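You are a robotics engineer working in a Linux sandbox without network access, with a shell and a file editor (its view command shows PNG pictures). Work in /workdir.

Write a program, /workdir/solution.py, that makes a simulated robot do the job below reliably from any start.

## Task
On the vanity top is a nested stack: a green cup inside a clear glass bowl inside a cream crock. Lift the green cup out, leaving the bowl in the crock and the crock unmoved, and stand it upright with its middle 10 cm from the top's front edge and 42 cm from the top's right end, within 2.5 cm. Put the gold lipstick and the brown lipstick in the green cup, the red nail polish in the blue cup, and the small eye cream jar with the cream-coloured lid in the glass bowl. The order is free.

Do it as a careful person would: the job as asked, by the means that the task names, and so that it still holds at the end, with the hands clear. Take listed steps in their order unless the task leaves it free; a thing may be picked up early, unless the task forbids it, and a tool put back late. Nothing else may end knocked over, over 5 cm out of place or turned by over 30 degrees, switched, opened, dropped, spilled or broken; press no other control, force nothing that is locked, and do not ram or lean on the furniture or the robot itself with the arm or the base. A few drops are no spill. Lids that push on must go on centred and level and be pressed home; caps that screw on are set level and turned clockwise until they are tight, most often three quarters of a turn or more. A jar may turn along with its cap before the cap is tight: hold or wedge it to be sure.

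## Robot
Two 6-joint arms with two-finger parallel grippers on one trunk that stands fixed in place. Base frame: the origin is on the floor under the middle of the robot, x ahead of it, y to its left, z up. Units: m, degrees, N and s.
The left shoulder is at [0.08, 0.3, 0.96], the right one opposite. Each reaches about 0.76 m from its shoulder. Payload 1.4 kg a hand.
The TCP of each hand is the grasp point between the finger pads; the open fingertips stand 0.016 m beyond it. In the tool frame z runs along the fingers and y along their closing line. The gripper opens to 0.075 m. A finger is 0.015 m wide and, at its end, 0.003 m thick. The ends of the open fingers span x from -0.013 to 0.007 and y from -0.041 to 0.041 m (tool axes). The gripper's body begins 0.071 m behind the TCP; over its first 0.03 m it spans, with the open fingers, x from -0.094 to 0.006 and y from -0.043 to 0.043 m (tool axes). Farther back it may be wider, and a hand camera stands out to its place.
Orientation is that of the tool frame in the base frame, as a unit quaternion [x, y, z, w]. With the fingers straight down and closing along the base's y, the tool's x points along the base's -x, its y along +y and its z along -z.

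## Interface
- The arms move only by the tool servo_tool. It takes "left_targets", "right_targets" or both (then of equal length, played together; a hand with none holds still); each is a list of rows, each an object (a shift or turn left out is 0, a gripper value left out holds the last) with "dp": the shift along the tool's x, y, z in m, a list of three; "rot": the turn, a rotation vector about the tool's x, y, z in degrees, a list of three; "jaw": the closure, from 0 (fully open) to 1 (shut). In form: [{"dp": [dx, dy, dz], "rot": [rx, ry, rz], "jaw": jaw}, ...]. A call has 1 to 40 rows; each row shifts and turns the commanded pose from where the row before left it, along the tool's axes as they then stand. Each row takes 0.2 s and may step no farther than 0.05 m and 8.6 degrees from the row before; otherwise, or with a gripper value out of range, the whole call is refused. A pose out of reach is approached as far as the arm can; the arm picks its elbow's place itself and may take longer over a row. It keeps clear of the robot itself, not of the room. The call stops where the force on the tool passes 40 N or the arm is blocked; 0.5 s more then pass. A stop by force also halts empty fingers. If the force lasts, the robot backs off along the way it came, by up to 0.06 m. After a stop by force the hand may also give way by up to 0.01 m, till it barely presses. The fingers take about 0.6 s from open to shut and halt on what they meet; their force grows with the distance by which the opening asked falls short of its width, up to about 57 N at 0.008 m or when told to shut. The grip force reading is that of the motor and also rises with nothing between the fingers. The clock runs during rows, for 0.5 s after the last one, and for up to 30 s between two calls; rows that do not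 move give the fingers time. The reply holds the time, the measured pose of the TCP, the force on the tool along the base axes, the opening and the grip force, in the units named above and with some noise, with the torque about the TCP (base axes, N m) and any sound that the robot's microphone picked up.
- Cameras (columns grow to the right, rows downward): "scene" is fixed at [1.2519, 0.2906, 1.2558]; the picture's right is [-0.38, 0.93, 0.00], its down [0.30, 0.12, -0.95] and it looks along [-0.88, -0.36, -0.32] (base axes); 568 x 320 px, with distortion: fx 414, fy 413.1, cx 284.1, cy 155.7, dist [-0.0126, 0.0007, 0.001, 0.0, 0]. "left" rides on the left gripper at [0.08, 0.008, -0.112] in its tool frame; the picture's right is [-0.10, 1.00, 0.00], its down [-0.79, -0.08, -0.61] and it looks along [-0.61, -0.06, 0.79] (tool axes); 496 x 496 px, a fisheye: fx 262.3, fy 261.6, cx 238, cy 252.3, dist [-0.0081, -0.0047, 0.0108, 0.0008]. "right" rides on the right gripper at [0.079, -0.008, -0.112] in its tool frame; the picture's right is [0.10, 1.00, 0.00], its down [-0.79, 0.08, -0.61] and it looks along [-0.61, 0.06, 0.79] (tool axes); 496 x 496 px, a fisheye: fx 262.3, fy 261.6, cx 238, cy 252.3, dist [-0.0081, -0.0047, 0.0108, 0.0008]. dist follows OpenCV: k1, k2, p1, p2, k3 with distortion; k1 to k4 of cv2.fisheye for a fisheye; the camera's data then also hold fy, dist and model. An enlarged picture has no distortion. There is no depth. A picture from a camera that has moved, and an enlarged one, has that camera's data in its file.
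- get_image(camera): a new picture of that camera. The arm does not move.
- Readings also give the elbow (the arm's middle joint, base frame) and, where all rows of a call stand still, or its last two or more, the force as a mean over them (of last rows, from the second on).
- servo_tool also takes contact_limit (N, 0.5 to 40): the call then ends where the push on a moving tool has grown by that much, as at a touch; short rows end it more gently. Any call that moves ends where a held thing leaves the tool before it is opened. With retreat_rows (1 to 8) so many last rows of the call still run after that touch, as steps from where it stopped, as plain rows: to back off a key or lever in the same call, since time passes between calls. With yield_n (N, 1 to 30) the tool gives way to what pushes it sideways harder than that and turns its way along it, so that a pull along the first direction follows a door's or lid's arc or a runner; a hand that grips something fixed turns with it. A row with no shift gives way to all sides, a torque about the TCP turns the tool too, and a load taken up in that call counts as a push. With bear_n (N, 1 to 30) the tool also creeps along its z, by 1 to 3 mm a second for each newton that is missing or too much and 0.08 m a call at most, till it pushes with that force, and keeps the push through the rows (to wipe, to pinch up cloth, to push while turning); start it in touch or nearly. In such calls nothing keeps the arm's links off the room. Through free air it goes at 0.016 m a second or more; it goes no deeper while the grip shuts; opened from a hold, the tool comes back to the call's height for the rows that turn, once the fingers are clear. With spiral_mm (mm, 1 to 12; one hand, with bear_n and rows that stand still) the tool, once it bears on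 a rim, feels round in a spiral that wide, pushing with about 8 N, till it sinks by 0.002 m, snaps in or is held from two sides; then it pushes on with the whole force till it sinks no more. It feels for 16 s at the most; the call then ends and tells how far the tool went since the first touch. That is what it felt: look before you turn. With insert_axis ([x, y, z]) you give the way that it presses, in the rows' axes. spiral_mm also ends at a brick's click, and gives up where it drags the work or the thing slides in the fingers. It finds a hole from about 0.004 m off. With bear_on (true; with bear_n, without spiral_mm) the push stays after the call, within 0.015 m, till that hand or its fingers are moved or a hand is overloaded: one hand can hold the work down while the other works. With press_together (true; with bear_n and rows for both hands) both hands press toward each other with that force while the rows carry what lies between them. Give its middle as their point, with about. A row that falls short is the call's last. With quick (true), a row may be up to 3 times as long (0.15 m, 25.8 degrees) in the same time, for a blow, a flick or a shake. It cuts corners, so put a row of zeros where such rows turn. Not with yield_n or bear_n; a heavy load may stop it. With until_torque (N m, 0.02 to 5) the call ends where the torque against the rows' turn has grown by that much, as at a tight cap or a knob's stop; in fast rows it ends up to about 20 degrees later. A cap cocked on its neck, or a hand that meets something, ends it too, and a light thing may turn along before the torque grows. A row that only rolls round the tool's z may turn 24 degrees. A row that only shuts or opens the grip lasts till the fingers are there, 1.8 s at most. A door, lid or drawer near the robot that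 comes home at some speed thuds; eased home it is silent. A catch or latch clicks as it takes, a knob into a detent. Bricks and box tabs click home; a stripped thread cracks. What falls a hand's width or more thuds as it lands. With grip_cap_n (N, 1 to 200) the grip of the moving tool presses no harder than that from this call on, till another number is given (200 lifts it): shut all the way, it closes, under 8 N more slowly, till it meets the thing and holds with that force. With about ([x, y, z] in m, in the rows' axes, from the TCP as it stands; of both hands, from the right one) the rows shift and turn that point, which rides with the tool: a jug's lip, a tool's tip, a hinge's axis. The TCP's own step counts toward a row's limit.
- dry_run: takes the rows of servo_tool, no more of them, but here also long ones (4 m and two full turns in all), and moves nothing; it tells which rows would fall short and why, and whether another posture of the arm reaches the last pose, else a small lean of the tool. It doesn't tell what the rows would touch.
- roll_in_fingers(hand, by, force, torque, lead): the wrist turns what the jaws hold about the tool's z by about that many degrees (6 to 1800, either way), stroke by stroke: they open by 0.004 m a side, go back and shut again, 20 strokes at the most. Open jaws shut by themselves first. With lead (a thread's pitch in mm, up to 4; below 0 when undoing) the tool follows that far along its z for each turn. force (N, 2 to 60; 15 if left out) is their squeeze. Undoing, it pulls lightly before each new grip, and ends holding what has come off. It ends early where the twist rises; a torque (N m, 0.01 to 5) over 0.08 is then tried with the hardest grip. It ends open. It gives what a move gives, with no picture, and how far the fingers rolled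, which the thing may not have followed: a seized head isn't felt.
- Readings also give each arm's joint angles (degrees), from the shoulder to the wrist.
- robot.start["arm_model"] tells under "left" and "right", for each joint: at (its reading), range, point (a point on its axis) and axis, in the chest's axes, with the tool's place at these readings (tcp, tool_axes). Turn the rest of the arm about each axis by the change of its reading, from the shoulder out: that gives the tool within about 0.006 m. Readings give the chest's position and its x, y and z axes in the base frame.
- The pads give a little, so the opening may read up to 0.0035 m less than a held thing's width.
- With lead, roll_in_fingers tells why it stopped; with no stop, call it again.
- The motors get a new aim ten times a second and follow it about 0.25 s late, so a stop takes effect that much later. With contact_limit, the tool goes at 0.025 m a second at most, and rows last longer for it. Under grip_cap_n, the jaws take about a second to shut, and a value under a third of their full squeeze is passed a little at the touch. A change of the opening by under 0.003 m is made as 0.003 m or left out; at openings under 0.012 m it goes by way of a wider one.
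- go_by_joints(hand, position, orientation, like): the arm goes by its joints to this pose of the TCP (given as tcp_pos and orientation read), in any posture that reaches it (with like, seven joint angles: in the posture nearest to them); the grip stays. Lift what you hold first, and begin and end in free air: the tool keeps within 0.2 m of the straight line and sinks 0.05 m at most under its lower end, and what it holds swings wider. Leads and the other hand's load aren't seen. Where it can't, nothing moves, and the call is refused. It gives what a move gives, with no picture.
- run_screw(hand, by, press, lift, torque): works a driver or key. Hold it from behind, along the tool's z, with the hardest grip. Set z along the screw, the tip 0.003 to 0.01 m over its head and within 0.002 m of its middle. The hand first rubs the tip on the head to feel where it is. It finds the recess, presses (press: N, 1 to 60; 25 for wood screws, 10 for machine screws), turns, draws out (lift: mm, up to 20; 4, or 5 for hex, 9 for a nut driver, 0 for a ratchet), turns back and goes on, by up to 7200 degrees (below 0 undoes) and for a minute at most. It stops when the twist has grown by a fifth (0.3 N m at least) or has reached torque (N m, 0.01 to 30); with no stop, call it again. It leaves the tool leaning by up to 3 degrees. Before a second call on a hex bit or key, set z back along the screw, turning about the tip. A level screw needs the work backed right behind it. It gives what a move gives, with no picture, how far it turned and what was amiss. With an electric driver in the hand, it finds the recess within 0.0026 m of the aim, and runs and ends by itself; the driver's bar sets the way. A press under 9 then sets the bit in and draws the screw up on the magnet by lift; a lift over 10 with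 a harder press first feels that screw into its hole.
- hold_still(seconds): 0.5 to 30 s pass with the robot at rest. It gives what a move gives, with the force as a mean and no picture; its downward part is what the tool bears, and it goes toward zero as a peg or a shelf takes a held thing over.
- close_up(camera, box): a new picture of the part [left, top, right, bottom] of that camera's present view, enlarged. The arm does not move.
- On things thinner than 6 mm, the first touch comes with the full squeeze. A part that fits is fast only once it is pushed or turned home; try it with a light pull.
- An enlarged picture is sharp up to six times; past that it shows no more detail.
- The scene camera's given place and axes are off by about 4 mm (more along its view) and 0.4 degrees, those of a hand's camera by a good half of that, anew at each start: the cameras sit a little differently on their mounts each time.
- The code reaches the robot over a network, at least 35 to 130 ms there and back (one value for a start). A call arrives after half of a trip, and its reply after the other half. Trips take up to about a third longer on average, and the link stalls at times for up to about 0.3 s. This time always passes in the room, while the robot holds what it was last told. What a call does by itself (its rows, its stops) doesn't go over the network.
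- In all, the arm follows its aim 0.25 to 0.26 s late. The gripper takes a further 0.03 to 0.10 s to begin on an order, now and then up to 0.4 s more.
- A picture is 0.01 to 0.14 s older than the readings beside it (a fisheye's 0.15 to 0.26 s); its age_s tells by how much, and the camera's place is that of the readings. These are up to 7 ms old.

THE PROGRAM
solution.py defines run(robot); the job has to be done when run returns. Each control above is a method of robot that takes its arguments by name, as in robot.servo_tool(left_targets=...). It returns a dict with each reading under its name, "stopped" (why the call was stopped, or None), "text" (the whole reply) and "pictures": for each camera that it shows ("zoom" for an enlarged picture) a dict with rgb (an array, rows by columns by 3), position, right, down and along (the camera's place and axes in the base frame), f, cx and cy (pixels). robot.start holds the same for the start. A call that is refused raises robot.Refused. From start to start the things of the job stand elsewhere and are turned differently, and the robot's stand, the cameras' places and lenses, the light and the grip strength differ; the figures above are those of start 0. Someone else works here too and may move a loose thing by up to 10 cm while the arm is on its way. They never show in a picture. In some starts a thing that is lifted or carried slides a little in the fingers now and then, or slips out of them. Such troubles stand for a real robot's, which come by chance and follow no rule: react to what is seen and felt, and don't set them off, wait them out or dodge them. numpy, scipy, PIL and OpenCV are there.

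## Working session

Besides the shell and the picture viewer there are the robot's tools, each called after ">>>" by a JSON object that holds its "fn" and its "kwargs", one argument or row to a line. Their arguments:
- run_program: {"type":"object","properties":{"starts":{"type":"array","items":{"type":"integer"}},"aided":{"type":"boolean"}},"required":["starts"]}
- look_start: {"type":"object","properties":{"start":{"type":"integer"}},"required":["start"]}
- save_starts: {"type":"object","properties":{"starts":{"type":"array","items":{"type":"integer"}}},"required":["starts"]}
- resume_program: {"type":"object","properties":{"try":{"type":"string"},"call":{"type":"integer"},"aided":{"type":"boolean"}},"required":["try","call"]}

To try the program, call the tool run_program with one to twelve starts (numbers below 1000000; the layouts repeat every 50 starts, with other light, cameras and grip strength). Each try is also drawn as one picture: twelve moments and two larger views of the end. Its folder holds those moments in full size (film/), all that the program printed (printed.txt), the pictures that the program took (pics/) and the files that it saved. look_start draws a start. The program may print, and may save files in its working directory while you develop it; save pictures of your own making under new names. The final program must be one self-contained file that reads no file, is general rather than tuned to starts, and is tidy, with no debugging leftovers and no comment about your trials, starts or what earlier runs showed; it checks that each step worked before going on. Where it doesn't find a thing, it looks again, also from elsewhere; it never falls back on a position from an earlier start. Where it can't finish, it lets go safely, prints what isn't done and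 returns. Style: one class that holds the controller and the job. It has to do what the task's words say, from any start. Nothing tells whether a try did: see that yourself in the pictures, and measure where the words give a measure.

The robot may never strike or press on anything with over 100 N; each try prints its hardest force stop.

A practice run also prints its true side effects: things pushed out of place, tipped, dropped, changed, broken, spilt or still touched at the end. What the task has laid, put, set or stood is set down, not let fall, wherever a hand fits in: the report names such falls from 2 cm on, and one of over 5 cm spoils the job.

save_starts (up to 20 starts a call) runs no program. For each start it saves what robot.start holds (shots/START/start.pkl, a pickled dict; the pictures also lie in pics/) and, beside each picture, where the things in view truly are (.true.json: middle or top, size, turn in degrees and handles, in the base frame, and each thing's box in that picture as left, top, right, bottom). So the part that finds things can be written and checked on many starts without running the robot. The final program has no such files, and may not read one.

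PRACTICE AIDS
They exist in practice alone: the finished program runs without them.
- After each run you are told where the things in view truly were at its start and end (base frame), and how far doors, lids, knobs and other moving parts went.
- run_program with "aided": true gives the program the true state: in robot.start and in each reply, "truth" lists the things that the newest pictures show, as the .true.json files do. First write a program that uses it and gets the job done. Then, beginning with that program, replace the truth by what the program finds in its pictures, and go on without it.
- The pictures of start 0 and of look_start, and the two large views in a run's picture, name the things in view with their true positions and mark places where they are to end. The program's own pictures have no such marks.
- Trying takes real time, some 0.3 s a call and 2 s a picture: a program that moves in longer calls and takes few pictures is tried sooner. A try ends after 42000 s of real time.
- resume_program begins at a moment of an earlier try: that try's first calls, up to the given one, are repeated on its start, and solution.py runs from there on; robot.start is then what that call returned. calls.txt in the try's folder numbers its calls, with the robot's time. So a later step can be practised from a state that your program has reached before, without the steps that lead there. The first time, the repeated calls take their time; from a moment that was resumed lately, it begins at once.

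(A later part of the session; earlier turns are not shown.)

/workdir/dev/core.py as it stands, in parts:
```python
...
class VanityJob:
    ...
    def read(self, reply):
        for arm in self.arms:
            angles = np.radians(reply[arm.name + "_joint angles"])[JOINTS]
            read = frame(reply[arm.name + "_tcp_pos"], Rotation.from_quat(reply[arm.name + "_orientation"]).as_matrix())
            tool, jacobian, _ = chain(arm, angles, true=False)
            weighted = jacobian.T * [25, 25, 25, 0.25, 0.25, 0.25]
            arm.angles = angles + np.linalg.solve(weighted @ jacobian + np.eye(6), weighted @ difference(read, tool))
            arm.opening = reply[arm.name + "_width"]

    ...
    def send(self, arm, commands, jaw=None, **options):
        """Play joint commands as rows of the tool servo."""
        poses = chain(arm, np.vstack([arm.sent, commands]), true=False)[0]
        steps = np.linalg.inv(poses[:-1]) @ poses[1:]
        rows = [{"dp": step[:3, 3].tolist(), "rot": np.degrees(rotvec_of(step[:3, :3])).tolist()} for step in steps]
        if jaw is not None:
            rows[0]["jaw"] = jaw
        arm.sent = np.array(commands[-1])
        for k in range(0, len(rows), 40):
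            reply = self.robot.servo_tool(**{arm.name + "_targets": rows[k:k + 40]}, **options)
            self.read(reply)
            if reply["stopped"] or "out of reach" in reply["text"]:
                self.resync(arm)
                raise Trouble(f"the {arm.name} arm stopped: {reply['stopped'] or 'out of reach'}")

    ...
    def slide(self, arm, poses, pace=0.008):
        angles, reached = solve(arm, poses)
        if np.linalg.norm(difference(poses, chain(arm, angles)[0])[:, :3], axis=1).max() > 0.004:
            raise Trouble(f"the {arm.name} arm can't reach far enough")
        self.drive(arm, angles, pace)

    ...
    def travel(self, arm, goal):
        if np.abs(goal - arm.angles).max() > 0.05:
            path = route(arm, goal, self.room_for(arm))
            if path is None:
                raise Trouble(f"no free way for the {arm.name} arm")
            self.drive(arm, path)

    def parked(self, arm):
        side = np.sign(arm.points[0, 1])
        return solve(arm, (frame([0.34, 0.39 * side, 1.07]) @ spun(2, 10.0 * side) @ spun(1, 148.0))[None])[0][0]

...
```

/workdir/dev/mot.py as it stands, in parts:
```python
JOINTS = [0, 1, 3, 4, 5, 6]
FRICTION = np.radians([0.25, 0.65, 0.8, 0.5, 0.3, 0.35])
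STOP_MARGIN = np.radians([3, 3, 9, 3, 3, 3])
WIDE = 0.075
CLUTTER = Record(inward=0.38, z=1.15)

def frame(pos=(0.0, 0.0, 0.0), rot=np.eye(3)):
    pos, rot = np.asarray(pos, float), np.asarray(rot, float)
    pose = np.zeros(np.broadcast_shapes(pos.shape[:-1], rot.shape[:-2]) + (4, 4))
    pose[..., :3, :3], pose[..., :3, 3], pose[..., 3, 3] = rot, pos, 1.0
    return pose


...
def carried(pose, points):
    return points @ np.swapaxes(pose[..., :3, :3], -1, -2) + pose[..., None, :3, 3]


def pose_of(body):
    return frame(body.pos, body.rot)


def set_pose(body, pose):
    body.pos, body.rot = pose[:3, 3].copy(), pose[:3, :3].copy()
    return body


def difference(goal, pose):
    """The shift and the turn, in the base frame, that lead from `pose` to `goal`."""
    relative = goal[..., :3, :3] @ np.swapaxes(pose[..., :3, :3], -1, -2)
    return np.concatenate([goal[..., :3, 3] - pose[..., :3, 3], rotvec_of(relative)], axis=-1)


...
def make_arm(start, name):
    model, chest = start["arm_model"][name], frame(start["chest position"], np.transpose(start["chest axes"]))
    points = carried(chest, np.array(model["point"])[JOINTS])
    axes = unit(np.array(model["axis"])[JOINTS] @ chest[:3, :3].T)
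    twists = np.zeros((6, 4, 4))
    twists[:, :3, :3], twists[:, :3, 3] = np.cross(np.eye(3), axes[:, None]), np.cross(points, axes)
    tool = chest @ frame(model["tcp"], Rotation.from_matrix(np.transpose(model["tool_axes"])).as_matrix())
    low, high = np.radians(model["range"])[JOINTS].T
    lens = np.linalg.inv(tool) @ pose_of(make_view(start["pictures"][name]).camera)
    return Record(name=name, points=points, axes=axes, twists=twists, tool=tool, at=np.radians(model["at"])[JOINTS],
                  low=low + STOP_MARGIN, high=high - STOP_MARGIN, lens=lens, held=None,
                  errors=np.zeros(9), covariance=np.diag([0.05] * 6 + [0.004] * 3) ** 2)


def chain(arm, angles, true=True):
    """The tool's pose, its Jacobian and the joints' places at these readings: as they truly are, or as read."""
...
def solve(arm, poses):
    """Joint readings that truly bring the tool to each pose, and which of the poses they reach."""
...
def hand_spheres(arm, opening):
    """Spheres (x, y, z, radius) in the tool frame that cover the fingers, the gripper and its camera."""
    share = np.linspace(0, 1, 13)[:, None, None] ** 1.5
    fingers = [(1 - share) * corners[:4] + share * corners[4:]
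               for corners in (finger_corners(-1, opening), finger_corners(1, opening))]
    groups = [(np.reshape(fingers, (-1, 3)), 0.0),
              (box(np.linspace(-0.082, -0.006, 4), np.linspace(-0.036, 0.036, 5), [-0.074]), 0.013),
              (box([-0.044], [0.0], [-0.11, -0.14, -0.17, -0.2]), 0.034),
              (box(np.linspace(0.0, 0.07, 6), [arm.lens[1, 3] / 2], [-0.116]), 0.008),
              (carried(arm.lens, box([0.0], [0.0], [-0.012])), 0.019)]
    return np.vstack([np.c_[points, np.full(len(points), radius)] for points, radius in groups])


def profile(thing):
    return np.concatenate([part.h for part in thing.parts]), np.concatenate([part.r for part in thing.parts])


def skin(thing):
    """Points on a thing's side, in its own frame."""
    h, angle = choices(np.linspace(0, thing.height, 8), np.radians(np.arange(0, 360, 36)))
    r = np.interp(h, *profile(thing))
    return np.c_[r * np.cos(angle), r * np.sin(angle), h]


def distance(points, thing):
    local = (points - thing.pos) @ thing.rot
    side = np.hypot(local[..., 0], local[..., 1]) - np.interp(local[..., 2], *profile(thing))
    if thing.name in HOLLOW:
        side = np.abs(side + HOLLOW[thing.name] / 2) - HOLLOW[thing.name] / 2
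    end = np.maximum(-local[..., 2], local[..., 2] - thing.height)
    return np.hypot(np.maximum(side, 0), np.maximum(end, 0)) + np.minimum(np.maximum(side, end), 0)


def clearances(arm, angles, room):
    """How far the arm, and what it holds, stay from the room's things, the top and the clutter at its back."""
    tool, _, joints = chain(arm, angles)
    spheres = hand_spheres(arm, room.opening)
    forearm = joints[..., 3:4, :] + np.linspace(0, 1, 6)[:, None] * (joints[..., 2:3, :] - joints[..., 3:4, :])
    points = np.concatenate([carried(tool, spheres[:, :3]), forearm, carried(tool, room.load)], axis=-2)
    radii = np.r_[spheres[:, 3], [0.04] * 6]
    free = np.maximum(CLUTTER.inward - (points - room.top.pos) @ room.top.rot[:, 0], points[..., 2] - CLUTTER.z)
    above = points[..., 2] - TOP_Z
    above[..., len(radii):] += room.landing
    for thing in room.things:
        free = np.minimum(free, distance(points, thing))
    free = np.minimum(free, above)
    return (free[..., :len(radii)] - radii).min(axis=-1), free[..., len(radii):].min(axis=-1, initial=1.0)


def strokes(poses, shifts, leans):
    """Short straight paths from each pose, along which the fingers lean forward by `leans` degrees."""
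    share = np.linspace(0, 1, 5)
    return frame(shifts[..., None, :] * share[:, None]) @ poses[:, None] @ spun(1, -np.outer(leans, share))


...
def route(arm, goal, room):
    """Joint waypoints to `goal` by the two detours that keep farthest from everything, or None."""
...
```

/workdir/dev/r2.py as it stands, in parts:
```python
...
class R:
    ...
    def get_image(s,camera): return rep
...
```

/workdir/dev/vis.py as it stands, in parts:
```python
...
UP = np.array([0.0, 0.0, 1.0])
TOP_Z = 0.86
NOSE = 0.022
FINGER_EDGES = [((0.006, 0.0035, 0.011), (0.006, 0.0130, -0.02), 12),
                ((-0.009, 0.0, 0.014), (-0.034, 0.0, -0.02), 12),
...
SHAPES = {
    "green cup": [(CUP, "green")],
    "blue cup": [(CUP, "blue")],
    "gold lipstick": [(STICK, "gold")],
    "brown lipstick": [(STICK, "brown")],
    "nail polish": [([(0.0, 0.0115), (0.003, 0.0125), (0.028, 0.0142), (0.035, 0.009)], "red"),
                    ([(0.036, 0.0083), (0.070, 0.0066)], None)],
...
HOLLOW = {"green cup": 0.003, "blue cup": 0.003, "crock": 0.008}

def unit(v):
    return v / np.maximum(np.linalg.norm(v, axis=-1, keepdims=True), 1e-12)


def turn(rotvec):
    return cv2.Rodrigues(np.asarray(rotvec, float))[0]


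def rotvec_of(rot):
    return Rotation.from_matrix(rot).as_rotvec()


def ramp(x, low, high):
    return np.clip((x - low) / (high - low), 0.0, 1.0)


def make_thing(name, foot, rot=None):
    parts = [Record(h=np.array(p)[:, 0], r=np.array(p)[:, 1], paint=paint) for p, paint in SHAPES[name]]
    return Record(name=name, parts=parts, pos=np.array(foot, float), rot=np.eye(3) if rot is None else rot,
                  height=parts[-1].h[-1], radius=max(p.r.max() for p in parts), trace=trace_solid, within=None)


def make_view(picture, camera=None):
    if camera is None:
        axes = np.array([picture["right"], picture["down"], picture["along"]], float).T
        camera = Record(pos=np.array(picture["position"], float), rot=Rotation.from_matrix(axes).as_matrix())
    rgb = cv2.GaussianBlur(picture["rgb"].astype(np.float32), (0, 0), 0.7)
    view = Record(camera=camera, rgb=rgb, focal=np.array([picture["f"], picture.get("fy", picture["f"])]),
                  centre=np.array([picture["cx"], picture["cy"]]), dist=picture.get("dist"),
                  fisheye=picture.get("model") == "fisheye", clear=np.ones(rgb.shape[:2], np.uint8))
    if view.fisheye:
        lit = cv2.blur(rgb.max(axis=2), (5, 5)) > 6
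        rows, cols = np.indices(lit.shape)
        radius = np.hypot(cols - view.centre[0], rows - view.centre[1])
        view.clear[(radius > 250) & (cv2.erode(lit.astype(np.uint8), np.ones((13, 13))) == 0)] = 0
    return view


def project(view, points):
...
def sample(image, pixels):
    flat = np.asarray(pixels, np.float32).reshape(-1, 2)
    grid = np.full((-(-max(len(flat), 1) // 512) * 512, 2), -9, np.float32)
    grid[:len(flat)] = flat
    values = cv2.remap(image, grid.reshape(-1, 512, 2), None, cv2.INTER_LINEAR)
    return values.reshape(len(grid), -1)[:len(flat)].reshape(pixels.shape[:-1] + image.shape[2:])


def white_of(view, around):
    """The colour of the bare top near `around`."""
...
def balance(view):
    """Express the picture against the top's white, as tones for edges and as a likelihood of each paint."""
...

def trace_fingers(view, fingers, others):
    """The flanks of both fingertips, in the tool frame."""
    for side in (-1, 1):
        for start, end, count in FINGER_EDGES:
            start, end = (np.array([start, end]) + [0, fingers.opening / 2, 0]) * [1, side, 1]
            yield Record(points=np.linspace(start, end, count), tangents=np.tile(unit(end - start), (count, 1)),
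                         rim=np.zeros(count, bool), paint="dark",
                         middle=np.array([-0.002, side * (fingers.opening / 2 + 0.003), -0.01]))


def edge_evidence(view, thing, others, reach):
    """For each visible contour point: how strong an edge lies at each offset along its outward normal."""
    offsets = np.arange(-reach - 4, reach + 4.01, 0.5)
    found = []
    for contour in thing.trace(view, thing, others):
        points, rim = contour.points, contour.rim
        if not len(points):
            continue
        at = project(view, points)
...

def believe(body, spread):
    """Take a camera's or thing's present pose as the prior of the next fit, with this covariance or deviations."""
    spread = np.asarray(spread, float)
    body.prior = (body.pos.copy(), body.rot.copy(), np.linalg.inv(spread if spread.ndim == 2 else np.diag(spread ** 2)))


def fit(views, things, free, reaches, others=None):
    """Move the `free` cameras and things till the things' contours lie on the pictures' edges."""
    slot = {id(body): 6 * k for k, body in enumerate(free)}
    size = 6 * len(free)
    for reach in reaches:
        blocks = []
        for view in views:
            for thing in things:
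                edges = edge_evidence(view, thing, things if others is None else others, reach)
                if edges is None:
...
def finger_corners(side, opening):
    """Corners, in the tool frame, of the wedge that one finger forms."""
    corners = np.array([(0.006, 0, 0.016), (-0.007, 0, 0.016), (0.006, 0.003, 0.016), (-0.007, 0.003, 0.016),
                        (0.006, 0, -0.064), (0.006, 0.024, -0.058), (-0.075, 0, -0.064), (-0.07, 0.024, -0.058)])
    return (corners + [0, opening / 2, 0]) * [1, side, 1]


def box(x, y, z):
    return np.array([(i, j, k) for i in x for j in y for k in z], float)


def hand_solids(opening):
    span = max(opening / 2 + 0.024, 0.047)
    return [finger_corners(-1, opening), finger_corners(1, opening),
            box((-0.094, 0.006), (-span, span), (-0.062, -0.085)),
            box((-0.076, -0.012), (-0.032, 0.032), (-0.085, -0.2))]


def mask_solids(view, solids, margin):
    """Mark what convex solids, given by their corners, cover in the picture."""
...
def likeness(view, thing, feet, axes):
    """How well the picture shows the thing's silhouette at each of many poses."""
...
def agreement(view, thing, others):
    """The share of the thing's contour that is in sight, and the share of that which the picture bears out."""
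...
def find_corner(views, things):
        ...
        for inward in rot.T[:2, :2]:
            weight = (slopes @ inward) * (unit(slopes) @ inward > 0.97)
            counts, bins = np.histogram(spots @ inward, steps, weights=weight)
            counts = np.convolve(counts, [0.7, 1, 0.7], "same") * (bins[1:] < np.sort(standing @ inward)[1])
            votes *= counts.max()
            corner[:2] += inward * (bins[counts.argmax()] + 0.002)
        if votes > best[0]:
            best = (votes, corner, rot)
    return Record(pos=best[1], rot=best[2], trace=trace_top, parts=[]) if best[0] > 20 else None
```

```bash
cd /workdir/dev && python - <<'EOF'
s=open('vis.py').read()
def cut(s,a,b,new):
    i=s.index(a); j=s.index(b,i) if b else len(s); return s[:i]+new+s[j:]
s=cut(s,'FINGER_EDGES =','# hue','''# sections of a finger in the tool frame: z, x of its slanted back, thickness; its straight face is at FINGER_FACE
FINGER = np.array([(-0.06, -0.075, 0.024), (-0.02, -0.0316, 0.0103), (-0.004, -0.0206, 0.0056), (0.0152, -0.0074, 0.0028)])
FINGER_FACE = 0.006

''')
s=cut(s,'CUP = [','def unit','''# convex parts of each thing, as (height, radius) profiles with their paint
CUP = [(0.0, 0.0262), (0.002, 0.0275), (0.04, 0.0319), (0.095, 0.036)]
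STICK = [(0.0, 0.0098), (0.026, 0.0103), (0.073, 0.0103)]
CROCK = [(0.0, 0.058), (0.004, 0.0615), (0.068, 0.0622), (0.075, 0.0637)]
BOWL_FLOOR = 0.012
SHAPES = {
    "stack": [(CROCK, None), ([(h + BOWL_FLOOR, r) for h, r in CUP], "green")],
    "green cup": [(CUP, "green")],
    "blue cup": [(CUP, "blue")],
    "crock": [(CROCK, None)],
    "nail polish": [([(0.0, 0.0118), (0.003, 0.0128), (0.028, 0.0142), (0.035, 0.009)], "red"),
                    ([(0.036, 0.0083), (0.070, 0.0066)], None)],
    "gold lipstick": [(STICK, "gold")],
    "brown lipstick": [(STICK, "brown")],
    "jar": [([(0.0, 0.016), (0.002, 0.018), (0.024, 0.018)], None),
            ([(0.026, 0.019), (0.039, 0.019), (0.040, 0.018)], None)],
}
VESSELS = {"green cup": Record(wall=0.003, floor=0.004), "blue cup": Record(wall=0.003, floor=0.004),
           "crock": Record(wall=0.006, floor=BOWL_FLOOR), "stack": Record(wall=0.006, floor=BOWL_FLOOR)}


''')
s=s.replace('HOLLOW','VESSELS')
s=s.replace('camera = Record(pos=np.array(picture','camera = Record(name="camera", pos=np.array(picture')
s=cut(s,'def trace_fingers','def edge_evidence','''def finger_section(z, side, opening):
    """The four corners of a finger's section at each z of the tool frame."""
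    back, thickness = np.interp(z, FINGER[:, 0], FINGER[:, 1]), np.interp(z, FINGER[:, 0], FINGER[:, 2])
    corners = [(x + 0 * z, side * (opening / 2 + y + 0 * z), z) for x in (FINGER_FACE, back) for y in (0.0, thickness)]
    return np.transpose(corners, (2, 0, 1))


def trace_fingers(view, fingers, others):
    """The silhouettes of both fingertips, in the tool frame."""
    for side in (-1, 1):
        sections = finger_section(np.linspace(-0.02, FINGER[-1, 0], 14), side, fingers.opening)
        tip = np.linspace(sections[-1, 0], sections[-1, 1], 8)[2:6]
        for line in (sections[:-1, 1], sections[:-1, 2], tip):
            yield Record(points=line, tangents=unit(np.gradient(line, axis=0)), rim=np.zeros(len(line), bool),
                         paint="dark", middle=sections[4].mean(axis=0))


''')
s=cut(s,'def believe','def box','''def make_belief(*entries):
    """A joint Gaussian belief about bodies: cameras and things (shift and turn) and arms (their errors)."""
    belief = Record(bodies={}, slots={}, covariance=np.zeros((0, 0)))
    for body, spread in entries:
        admit(belief, body, spread)
    return belief


def admit(belief, body, spread, source=None, jacobian=None):
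    """Enter a body anew, as uncertain as `spread` on top of what it inherits from `source`."""
    if body.name not in belief.slots:
        belief.slots[body.name] = slice(len(belief.covariance), len(belief.covariance) + len(spread))
        belief.covariance = np.pad(belief.covariance, (0, len(spread)))
    belief.bodies[body.name] = body
    transition = np.eye(len(belief.covariance))
    transition[belief.slots[body.name]] = 0.0
    if source:
        transition[belief.slots[body.name], belief.slots[source.name]] = jacobian
    belief.covariance = transition @ belief.covariance @ transition.T
    loosen(belief, body, spread)


def loosen(belief, body, spread):
    """Add uncertainty, given as deviations or as a covariance."""
    slot, spread = belief.slots[body.name], np.asarray(spread, float)
    belief.covariance = belief.covariance.copy()
    belief.covariance[slot, slot] += spread if spread.ndim == 2 else np.diag(spread ** 2)


def on_top(spread):
    """Deviations of a pose that can only slide and turn on the top."""
    return [spread, spread, 1e-4, 1e-4, 1e-4, spread / 0.05]


def fit(views, things, belief, reaches, others=None):
    """Update the belief till the things' contours lie on the pictures' edges, sought within `reaches` pixels."""
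    prior = np.linalg.inv(belief.covariance)
    information, shifted = prior, np.zeros(len(prior))
    for reach in reaches:
        blocks = []
        for view in views:
            for thing in things:
                edges = edge_evidence(view, thing, things if others is None else others, reach)
                if edges is None:
                    continue
                jacobian = np.zeros((len(edges.points), len(prior)))
                for body, sign in ((thing, 1), (view.camera, -1)):
                    if belief.bodies.get(body.name) is body:
                        turning = np.cross(edges.points - body.pos, edges.gradient)
                        jacobian[:, belief.slots[body.name]] = sign * np.c_[edges.gradient, turning]
                share = np.where(edges.rim, 0.3, 1.0) * min(1.0, 25 / len(jacobian))
                blocks.append((jacobian, edges.where, edges.strength, share, 0.0005 * np.linalg.norm(edges.gradient, axis=1)))
        if not blocks:
            break
        jacobian, where, strength, share, roughness = (np.concatenate(column) for column in zip(*blocks))
        step = np.zeros(len(prior))
        for width in np.geomspace(reach / 2, max(reach / 6, 0.8), 5):
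            width = np.hypot(width, roughness)
            vote = strength * np.exp(-0.5 * ((where - (jacobian @ step)[:, None]) / width[:, None]) ** 2)
            votes = vote.sum(axis=1)
            target = (vote * where).sum(axis=1) / np.maximum(votes, 1e-9)
            weighted = jacobian.T * (share * votes / (votes + 0.25) / np.maximum(width / 2, np.hypot(0.7, roughness)) ** 2)
            information = prior + weighted @ jacobian
            step = np.linalg.solve(information, weighted @ target - prior @ shifted)
        shifted += step
        for name, body in belief.bodies.items():
            change = step[belief.slots[name]]
            if len(change) == 6:
                body.pos, body.rot = body.pos + change[:3], turn(change[3:]) @ body.rot
            else:
                body.errors = body.errors + change
    covariance = np.linalg.inv(information)
    belief.covariance = (covariance + covariance.T) / 2


''')
s=s.replace("[finger_corners(-1, opening), finger_corners(1, opening),","[*(finger_section(FINGER[:, 0], side, opening).reshape(-1, 3) for side in (-1, 1)),")
s=s.replace("return Record(pos=best[1], rot=best[2]","return Record(name=\"top\", pos=best[1], rot=best[2]")
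s+='''

def support(views, thing, others):
    """How many whole contours of the thing the views should show, and the share of that which they bear out."""
    seen, borne = np.transpose([agreement(view, thing, others) for view in views])
    return seen.sum(), seen @ borne / max(seen.sum(), 1e-6)


def resting_poses(thing, spots, lying):
    """Feet and axes of a thing that stands, or lies any way round, with its middle over each spot."""
    if not lying:
        return spots, np.tile(UP, (len(spots), 1))
    h, r = profile(thing)
    foot = np.interp(0.003, h, r)
    yaw = np.radians(np.arange(0, 360, 15))
    axes = unit(np.c_[np.cos(yaw), np.sin(yaw), np.full(len(yaw), (r.max() - foot) / h[r.argmax()])])
    feet = spots[:, None] - axes * [1, 1, 0] * thing.height / 2 + foot * UP
    return feet.reshape(-1, 3), np.tile(axes, (len(spots), 1))


def pointing(axis):
    """The least turn that takes the vertical onto an axis."""
    return turn(unit(np.cross(UP, axis)) * np.arccos(np.clip(axis[2], -1, 1)))


def search(views, name, spots, others, lying=False):
    """The pose, over any of the spots, at which the views best bear a thing out, and how well they do."""
    model = make_thing(name, spots[0])
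    for other in others:
        if not (other.name in VESSELS and spots[0, 2] > other.pos[2] + 0.002):
            spots = spots[distance(spots + 0.02 * UP, other, solid=True) > 0.6 * model.radius]
    feet, axes = resting_poses(model, spots, lying)
    for part in model.parts:
        if part.paint:
            middles = feet + axes * (0.3 * part.h[0] + 0.7 * part.h[-1])
            shown = sum(sample(cv2.dilate(view.paint[part.paint], np.ones((5, 5))), project(view, middles)) for view in views)
            feet, axes = feet[shown > 0.4], axes[shown > 0.4]
    best = Record(thing=None, score=0.0)
    if not len(feet):
        return best
    scores = sum(likeness(view, model, feet, axes) for view in views)
    for _ in range(10):
        k = scores.argmax()
        if scores[k] < 0.08:
            break
        thing = make_thing(name, feet[k], pointing(axes[k]))
        fit(views, [thing], make_belief((thing, on_top(0.006))), [8, 5, 3, 3], others + [thing])
        seen, borne = support(views, thing, others)
        score = borne * seen / (seen + 0.1)
        if score > best.score:
            best = Record(thing=thing, score=score)
        scores[np.linalg.norm(feet + (axes - axes[k]) * model.height / 2 - feet[k], axis=1) < 0.014] = 0.0
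    return best
'''
open('vis.py','w').write(s)

m=open('mot.py').read()
m=m.replace("[0.25, 0.65, 0.8, 0.5, 0.3, 0.35])","[0.2, 0.55, 0.4, 0.5, 0.3, 0.23])\nSTIFFNESS = np.array([80.0, 80.0, 80.0, 20.0, 10.0, 10.0])")
m=m.replace("lens=lens, held=None,\n                  errors=np.zeros(9), covariance=np.diag([0.05] * 6 + [0.004] * 3) ** 2)","lens=lens, errors=np.zeros(9), held=None,\n                  load=0.0, load_doubt=0.0, calibrated=False)")
m=cut(m,"    share = np.linspace(0, 1, 13)","    groups =","""    depths = FINGER[-1, 0] + (FINGER[0, 0] - FINGER[-1, 0]) * np.linspace(0, 1, 13) ** 1.5
    fingers = [finger_section(depths, side, opening) for side in (-1, 1)]
""")
m=m.replace("def distance(points, thing):","def distance(points, thing, solid=False):")
m=m.replace("""    if thing.name in HOLLOW:
        side = np.abs(side + HOLLOW[thing.name] / 2) - HOLLOW[thing.name] / 2""","""    if thing.name in VESSELS and not solid:
        side = np.abs(side + VESSELS[thing.name].wall / 2) - VESSELS[thing.name].wall / 2""")
m=cut(m,"    free = np.maximum(CLUTTER","    return (free[","""    loaded = np.arange(points.shape[-2]) >= len(radii)
    free = points[..., 2] - TOP_Z + room.landing * loaded
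    if room.top:
        inward = (points - room.top.pos) @ room.top.rot[:, 0]
        free = np.minimum(free, np.maximum(CLUTTER.inward - inward, points[..., 2] - CLUTTER.z))
    else:
        free = np.minimum(free, np.maximum(CLUTTER.x - points[..., 0], points[..., 2] - CLUTTER.z)) - 0.1
    for thing in room.things:
        free = np.minimum(free, distance(points, thing) + (0.007 * loaded if thing.within else 0.0))
""")
m=m.replace("""        free = np.minimum(free, np.maximum(CLUTTER.x - points[..., 0], points[..., 2] - CLUTTER.z)) - 0.1
""","""        free = np.minimum(free - CLUTTER.low, np.maximum(CLUTTER.x - points[..., 0], points[..., 2] - CLUTTER.z))
""")
m=m.replace("CLUTTER = Record(inward=0.38, z=1.15)","CLUTTER = Record(inward=0.38, z=1.15, x=0.72, low=0.1)")
m+='''

def viewpoint(arm, lens_view, room, focus, targets, earlier):
    """Joint readings from which the hand's camera looks steeply down on `focus`, with most of `targets` in sight."""
    heading = focus - arm.points[0]
    middle = np.radians([0, 35, 80, 0, 90, 0]) + np.arctan2(heading[1], heading[0]) * arm.axes[0, 2] * np.eye(6)[0]
    angles = middle + np.radians([30, 45, 55, 80, 45, 108]) * np.random.default_rng(len(earlier)).uniform(-1, 1, (30000, 6))
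    cameras = chain(arm, angles)[0] @ arm.lens
    eyes = cameras[:, :3, 3]
    local = (np.vstack([focus, targets]) - eyes[:, None]) @ cameras[:, :3, :3]
    shown = sample(cv2.erode(lens_view.clear, np.ones((41, 41)), borderValue=0), project(lens_view, local)) * (local[..., 2] > 0)
    sight = eyes - focus
    score = 3 * shown[:, 0] + 3 * shown[:, 1:].mean(axis=1) + 3 * unit(sight)[:, 2] + unit(local[:, 0])[:, 2]
    score -= 5 * np.abs(np.linalg.norm(sight, axis=1) - 0.28) + 0.08 * np.linalg.norm(angles - arm.angles, axis=1)
    for view in earlier:
        score -= 1.5 * ramp(np.linalg.norm(eyes - view.camera.pos, axis=1), 0.15, 0.0)
    best = angles[np.argsort(-score)[:600]]
    return best[np.minimum(clearances(arm, best, room)[0], 0.05).argmax()]
'''
open('mot.py','w').write(m)
EOF
cat > job.py <<'EOF'
GOAL = np.array([0.10, 0.42, 0.0])
# heights of the grip on the thing, the point of the pads that meets its axis, and the opening before
GRIPS = {
    "green cup": Record(heights=(0.068, 0.077), pad=(-0.002, 0.0, 0.005), opening=WIDE),
    "gold lipstick": Record(heights=(0.064,), pad=(0.0, 0.0, 0.007), opening=0.048),
    "brown lipstick": Record(heights=(0.064,), pad=(0.0, 0.0, 0.007), opening=0.048),
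    "nail polish": Record(heights=(0.059,), pad=(0.0, 0.0, 0.006), opening=0.044),
    "jar": Record(heights=(0.030,), pad=(0.0, 0.0, 0.005), opening=0.064),
}
GRIP_FORCE = 25
CHORES = {"nail polish": "blue cup", "green cup": None, "gold lipstick": "green cup",
          "brown lipstick": "green cup", "jar": "crock"}
NAMES = [name for name in SHAPES if name != "stack"]


class VanityJob:
    def __init__(self, robot):
        self.robot = robot
        self.arms = [make_arm(robot.start, name) for name in ("left", "right")]
        self.scene = make_view(robot.start["pictures"]["scene"]).camera
        self.scene.name = "scene"
        self.belief = make_belief((self.scene, [0.005] * 3 + [0.007] * 3),
                                  *((arm, [0.05] * 6 + [0.004] * 3) for arm in self.arms))
        self.things, self.top, self.whites = {}, None, {}
        self.read(robot.start)
        for arm in self.arms:
            arm.sent = arm.seen_at = arm.angles

    # Moving the arms

    def read(self, reply):
        for arm in self.arms:
            angles = np.radians(reply[arm.name + "_joint angles"])[JOINTS]
            read = frame(reply[arm.name + "_tcp_pos"], Rotation.from_quat(reply[arm.name + "_orientation"]).as_matrix())
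            tool, jacobian, _ = chain(arm, angles, true=False)
            weighted = jacobian.T * [25, 25, 25, 0.25, 0.25, 0.25]
            arm.angles = angles + np.linalg.solve(weighted @ jacobian + np.eye(6), weighted @ difference(read, tool))
            arm.opening = reply[arm.name + "_width"]

    def anchor(self, arm, angles):
        """Go to a posture by an absolute command, from which later rows are reckoned."""
        pose = chain(arm, angles, true=False)[0]
        self.read(self.robot.go_by_joints(hand=arm.name, position=pose[:3, 3].tolist(),
                                          orientation=Rotation.from_matrix(pose[:3, :3]).as_quat().tolist(),
                                          like=np.insert(np.degrees(angles), 2, 0.0).tolist()))
        arm.sent = angles

    def send(self, arm, commands, jaw=None, **options):
        """Play joint commands as rows of the tool servo."""
        poses = chain(arm, np.vstack([arm.sent, commands]), true=False)[0]
        steps = np.linalg.inv(poses[:-1]) @ poses[1:]
        rows = [{"dp": step[:3, 3].tolist(), "rot": np.degrees(rotvec_of(step[:3, :3])).tolist()} for step in steps]
        if jaw is not None:
            rows[0]["jaw"] = jaw
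        for k in range(0, len(rows), 40):
            reply = self.robot.servo_tool(**{arm.name + "_targets": rows[k:k + 40]}, **options)
            self.read(reply)
            arm.sent = np.array(commands[:k + 40][-1])
            if reply["stopped"] or "out of reach" in reply["text"]:
                arm.sent = arm.angles
                raise RuntimeError(f"the {arm.name} arm stopped: {reply['stopped'] or 'out of reach'}")
        if arm.held and arm.opening < arm.grasp.width - 0.006:
            raise RuntimeError(f"the {arm.held.name} has left the fingers")

    def drive(self, arm, path, pace=0.025):
        """Follow joint waypoints, leading each joint by what its friction and the load hold back."""
        commands, here = [], arm.angles
        lead = arm.sent - arm.angles - arm.load * sag(arm, here)
        for goal in path:
            move = goal - here
            way = np.sign(move) * (np.abs(move) > 0.001)
            stuck = np.clip(way * lead, FRICTION, 2 * FRICTION) if np.abs(move).max() < 0.015 else FRICTION
            lead = np.where(way == 0, np.clip(lead, -0.7 * FRICTION, 0.7 * FRICTION), way * stuck)
            tools = chain(arm, np.linspace(here, goal, 9))[0]
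            stride = np.linalg.norm(difference(tools[1:], tools[:-1]).reshape(-1, 2, 3), axis=2).max(axis=0)
            steps = np.linspace(here, goal, 2 + int(8 * max(stride[0] / pace, stride[1] / 0.09)))[1:]
            commands += list(steps + lead + arm.load * sag(arm, steps))
            here = goal
        commands = np.clip(commands + commands[-1:] * 2, arm.low - 0.04, arm.high + 0.04)
        gap = chain(arm, np.array([arm.sent, commands[0]]))[0][:, :3, 3]
        self.send(arm, np.vstack([np.linspace(arm.sent, commands[0], 2 + int(np.linalg.norm(gap[1] - gap[0]) / 0.035))[1:-1], commands]))
        give = sag(arm, arm.angles) * (way != 0)
        gain = give * arm.load_doubt / (arm.load_doubt * give @ give + 0.005 ** 2)
        arm.load = np.clip(arm.load + gain @ (arm.sent - arm.angles - lead - arm.load * give), 0.0, 6.0)
        arm.load_doubt *= 1 - gain @ give

    def slide(self, arm, poses, pace=0.008):
        """Move the tool through poses that lie close together."""
        angles = solve(arm, poses)[0]
        if np.linalg.norm(difference(poses, chain(arm, angles)[0])[:, :3], axis=1).max() > 0.004:
            raise RuntimeError(f"the {arm.name} arm can't reach far enough")
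        self.drive(arm, angles, pace)

    def settle(self, arm, pose, tolerance=0.0012):
        """Nudge the tool onto a pose; the last millimetres with the wrist, whose steps are finest."""
        for _ in range(7):
            tool, jacobian, _ = chain(arm, arm.angles)
            error = difference(pose, tool)
            off = np.abs(error[:3] @ tool[:3, :3])
            if off[:2].max() > 0.007 or off[2] > 0.002 + tolerance or np.linalg.norm(error[3:]) > 0.05:
                self.slide(arm, pose[None])
            elif off[0] > 1.5 * tolerance or off[1] > tolerance:
                wrist = np.linalg.lstsq(jacobian[:3, 3:5], error[:3], rcond=None)[0]
                self.drive(arm, [arm.angles + np.r_[0, 0, 0, wrist, 0]])
            else:
                return

    def jaws(self, arm, opening):
        self.send(arm, [arm.sent] * (7 if opening == 0 else 3), jaw=1 - opening / WIDE, grip_cap_n=GRIP_FORCE)

    def room(self, opening, without=None, load=None, landing=0.0):
        """What a hand with this opening and load has to keep clear of."""
        for thing in self.things.values():
            if thing.within:
                set_pose(thing, pose_of(self.things[thing.within]) @ thing.seat)
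        things = [thing for thing in self.things.values() if not without or without.name not in (thing.name, thing.within)]
        return Record(opening=opening, things=things, top=self.top, landing=landing,
                      load=np.zeros((0, 3)) if load is None else load)

    def travel(self, arm, goal):
        if np.abs(goal - arm.angles).max() > 0.03:
            load = carried(arm.grasp.seat, skin(arm.held)) if arm.held else None
            path = route(arm, goal, self.room(arm.opening, arm.held, load))
            if path is None:
                raise RuntimeError(f"no free way for the {arm.name} arm")
            self.drive(arm, path)

    def park(self, but=None):
        for arm in self.arms:
            if arm is not but:
                self.travel(arm, parked(arm))

    def raise_hands(self):
        for arm in self.arms:
            self.slide(arm, strokes(tool_of(arm)[None], 0.1 * UP, [4.0])[0, 1:], pace=0.025)
            self.anchor(arm, parked(arm))

    # Seeing

    def landmarks(self):
        """The things that stand free and in view."""
        held = [arm.held.name for arm in self.arms if arm.held]
        return [thing for thing in self.things.values() if not thing.within and thing.name not in held]

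    def middle(self):
        return np.mean([thing.pos for thing in self.landmarks()] or [WORK_AREA.mean(axis=0)], axis=0)

    def scene_view(self):
        """A picture from the fixed camera, enlarged about the things once any is known."""
        picture = self.robot.start["pictures"]["scene"]
        whole = make_view(picture, self.scene)
        box_ = [0, 0, *whole.clear.shape[::-1]]
        if self.things:
            around = box((-0.09, 0.09), (-0.09, 0.09), (0.0, 0.1))
            if len(self.things) < len(NAMES):
                around = around * [1.8, 1.8, 1]
            spots = project(whole, np.vstack([thing.pos + around for thing in self.things.values()]))
            box_ = np.clip([spots.min(axis=0), spots.max(axis=0)], 0, box_[2:]).astype(int).ravel().tolist()
            picture = self.robot.close_up(camera="scene", box=box_)["pictures"]["zoom"]
        else:
            picture = self.robot.get_image(camera="scene")["pictures"]["scene"]
        view = make_view(picture, self.scene)
        balance(view, white_of(view, self.middle()))
        self.register(view)
        return view

    def hand_view(self, arm):
        """A picture from the hand; its camera starts out where the arm's model expects it."""
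        view = make_view(self.robot.get_image(camera=arm.name)["pictures"][arm.name])
        tool, jacobian, _ = chain(arm, arm.angles)
        set_pose(view.camera, tool @ arm.lens)
        if arm.name not in self.whites:
            self.whites[arm.name] = white_of(view, self.middle())
        balance(view, self.whites[arm.name])
        if not arm.calibrated and arm.opening > WIDE - 0.002:
            self.calibrate_lens(arm, view)
        camera = set_pose(view.camera, tool @ arm.lens)
        mask_solids(view, [carried(tool, solid) for solid in hand_solids(arm.opening)], 3)
        jacobian = np.c_[jacobian, np.eye(6, 3)]
        jacobian[:3] += np.cross(jacobian[3:].T, camera.pos - tool[:3, 3]).T
        loosen(self.belief, arm, np.r_[0.003 + 0.01 * np.abs(arm.angles - arm.seen_at), [0.0005] * 3])
        admit(self.belief, camera, [3e-4] * 3 + [1e-3] * 3, arm, jacobian)
        arm.seen_at = arm.angles
        return view

    @staticmethod
    def calibrate_lens(arm, view):
        """Find the camera's true place on the hand from where it sees the open fingertips."""
        fingers = Record(name="fingers", pos=np.zeros(3), opening=arm.opening, trace=trace_fingers)
        camera = set_pose(view.camera, arm.lens)
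        fit([view], [fingers], make_belief((camera, [0.0025] * 3 + [0.002] * 3)), [12, 8, 5, 3, 3])
        edges = edge_evidence(view, fingers, [], 2)
        if (edges.strength.max(axis=1) > 0.3).mean() > 0.7:
            arm.lens, arm.calibrated = pose_of(camera), True

    def register(self, view, arm=None):
        """Update the belief from a picture, unless the picture then fails to bear the known things out."""
        things = self.landmarks()
        for thing in things:
            loosen(self.belief, thing, on_top(0.0005))
        slot = self.belief.slots[view.camera.name]
        for rough in (np.trace(self.belief.covariance[slot, slot][3:, 3:]) > 0.04 ** 2, True):
            before = [(body, dict(vars(body))) for body in (self.belief, *self.belief.bodies.values())]
            if rough and arm:
                loosen(self.belief, arm, [0.02] * 6 + [0.002] * 3)
                loosen(self.belief, view.camera, [0.005] * 3 + [0.02] * 3)
            ...
EOF
```

```text
(no output)
```

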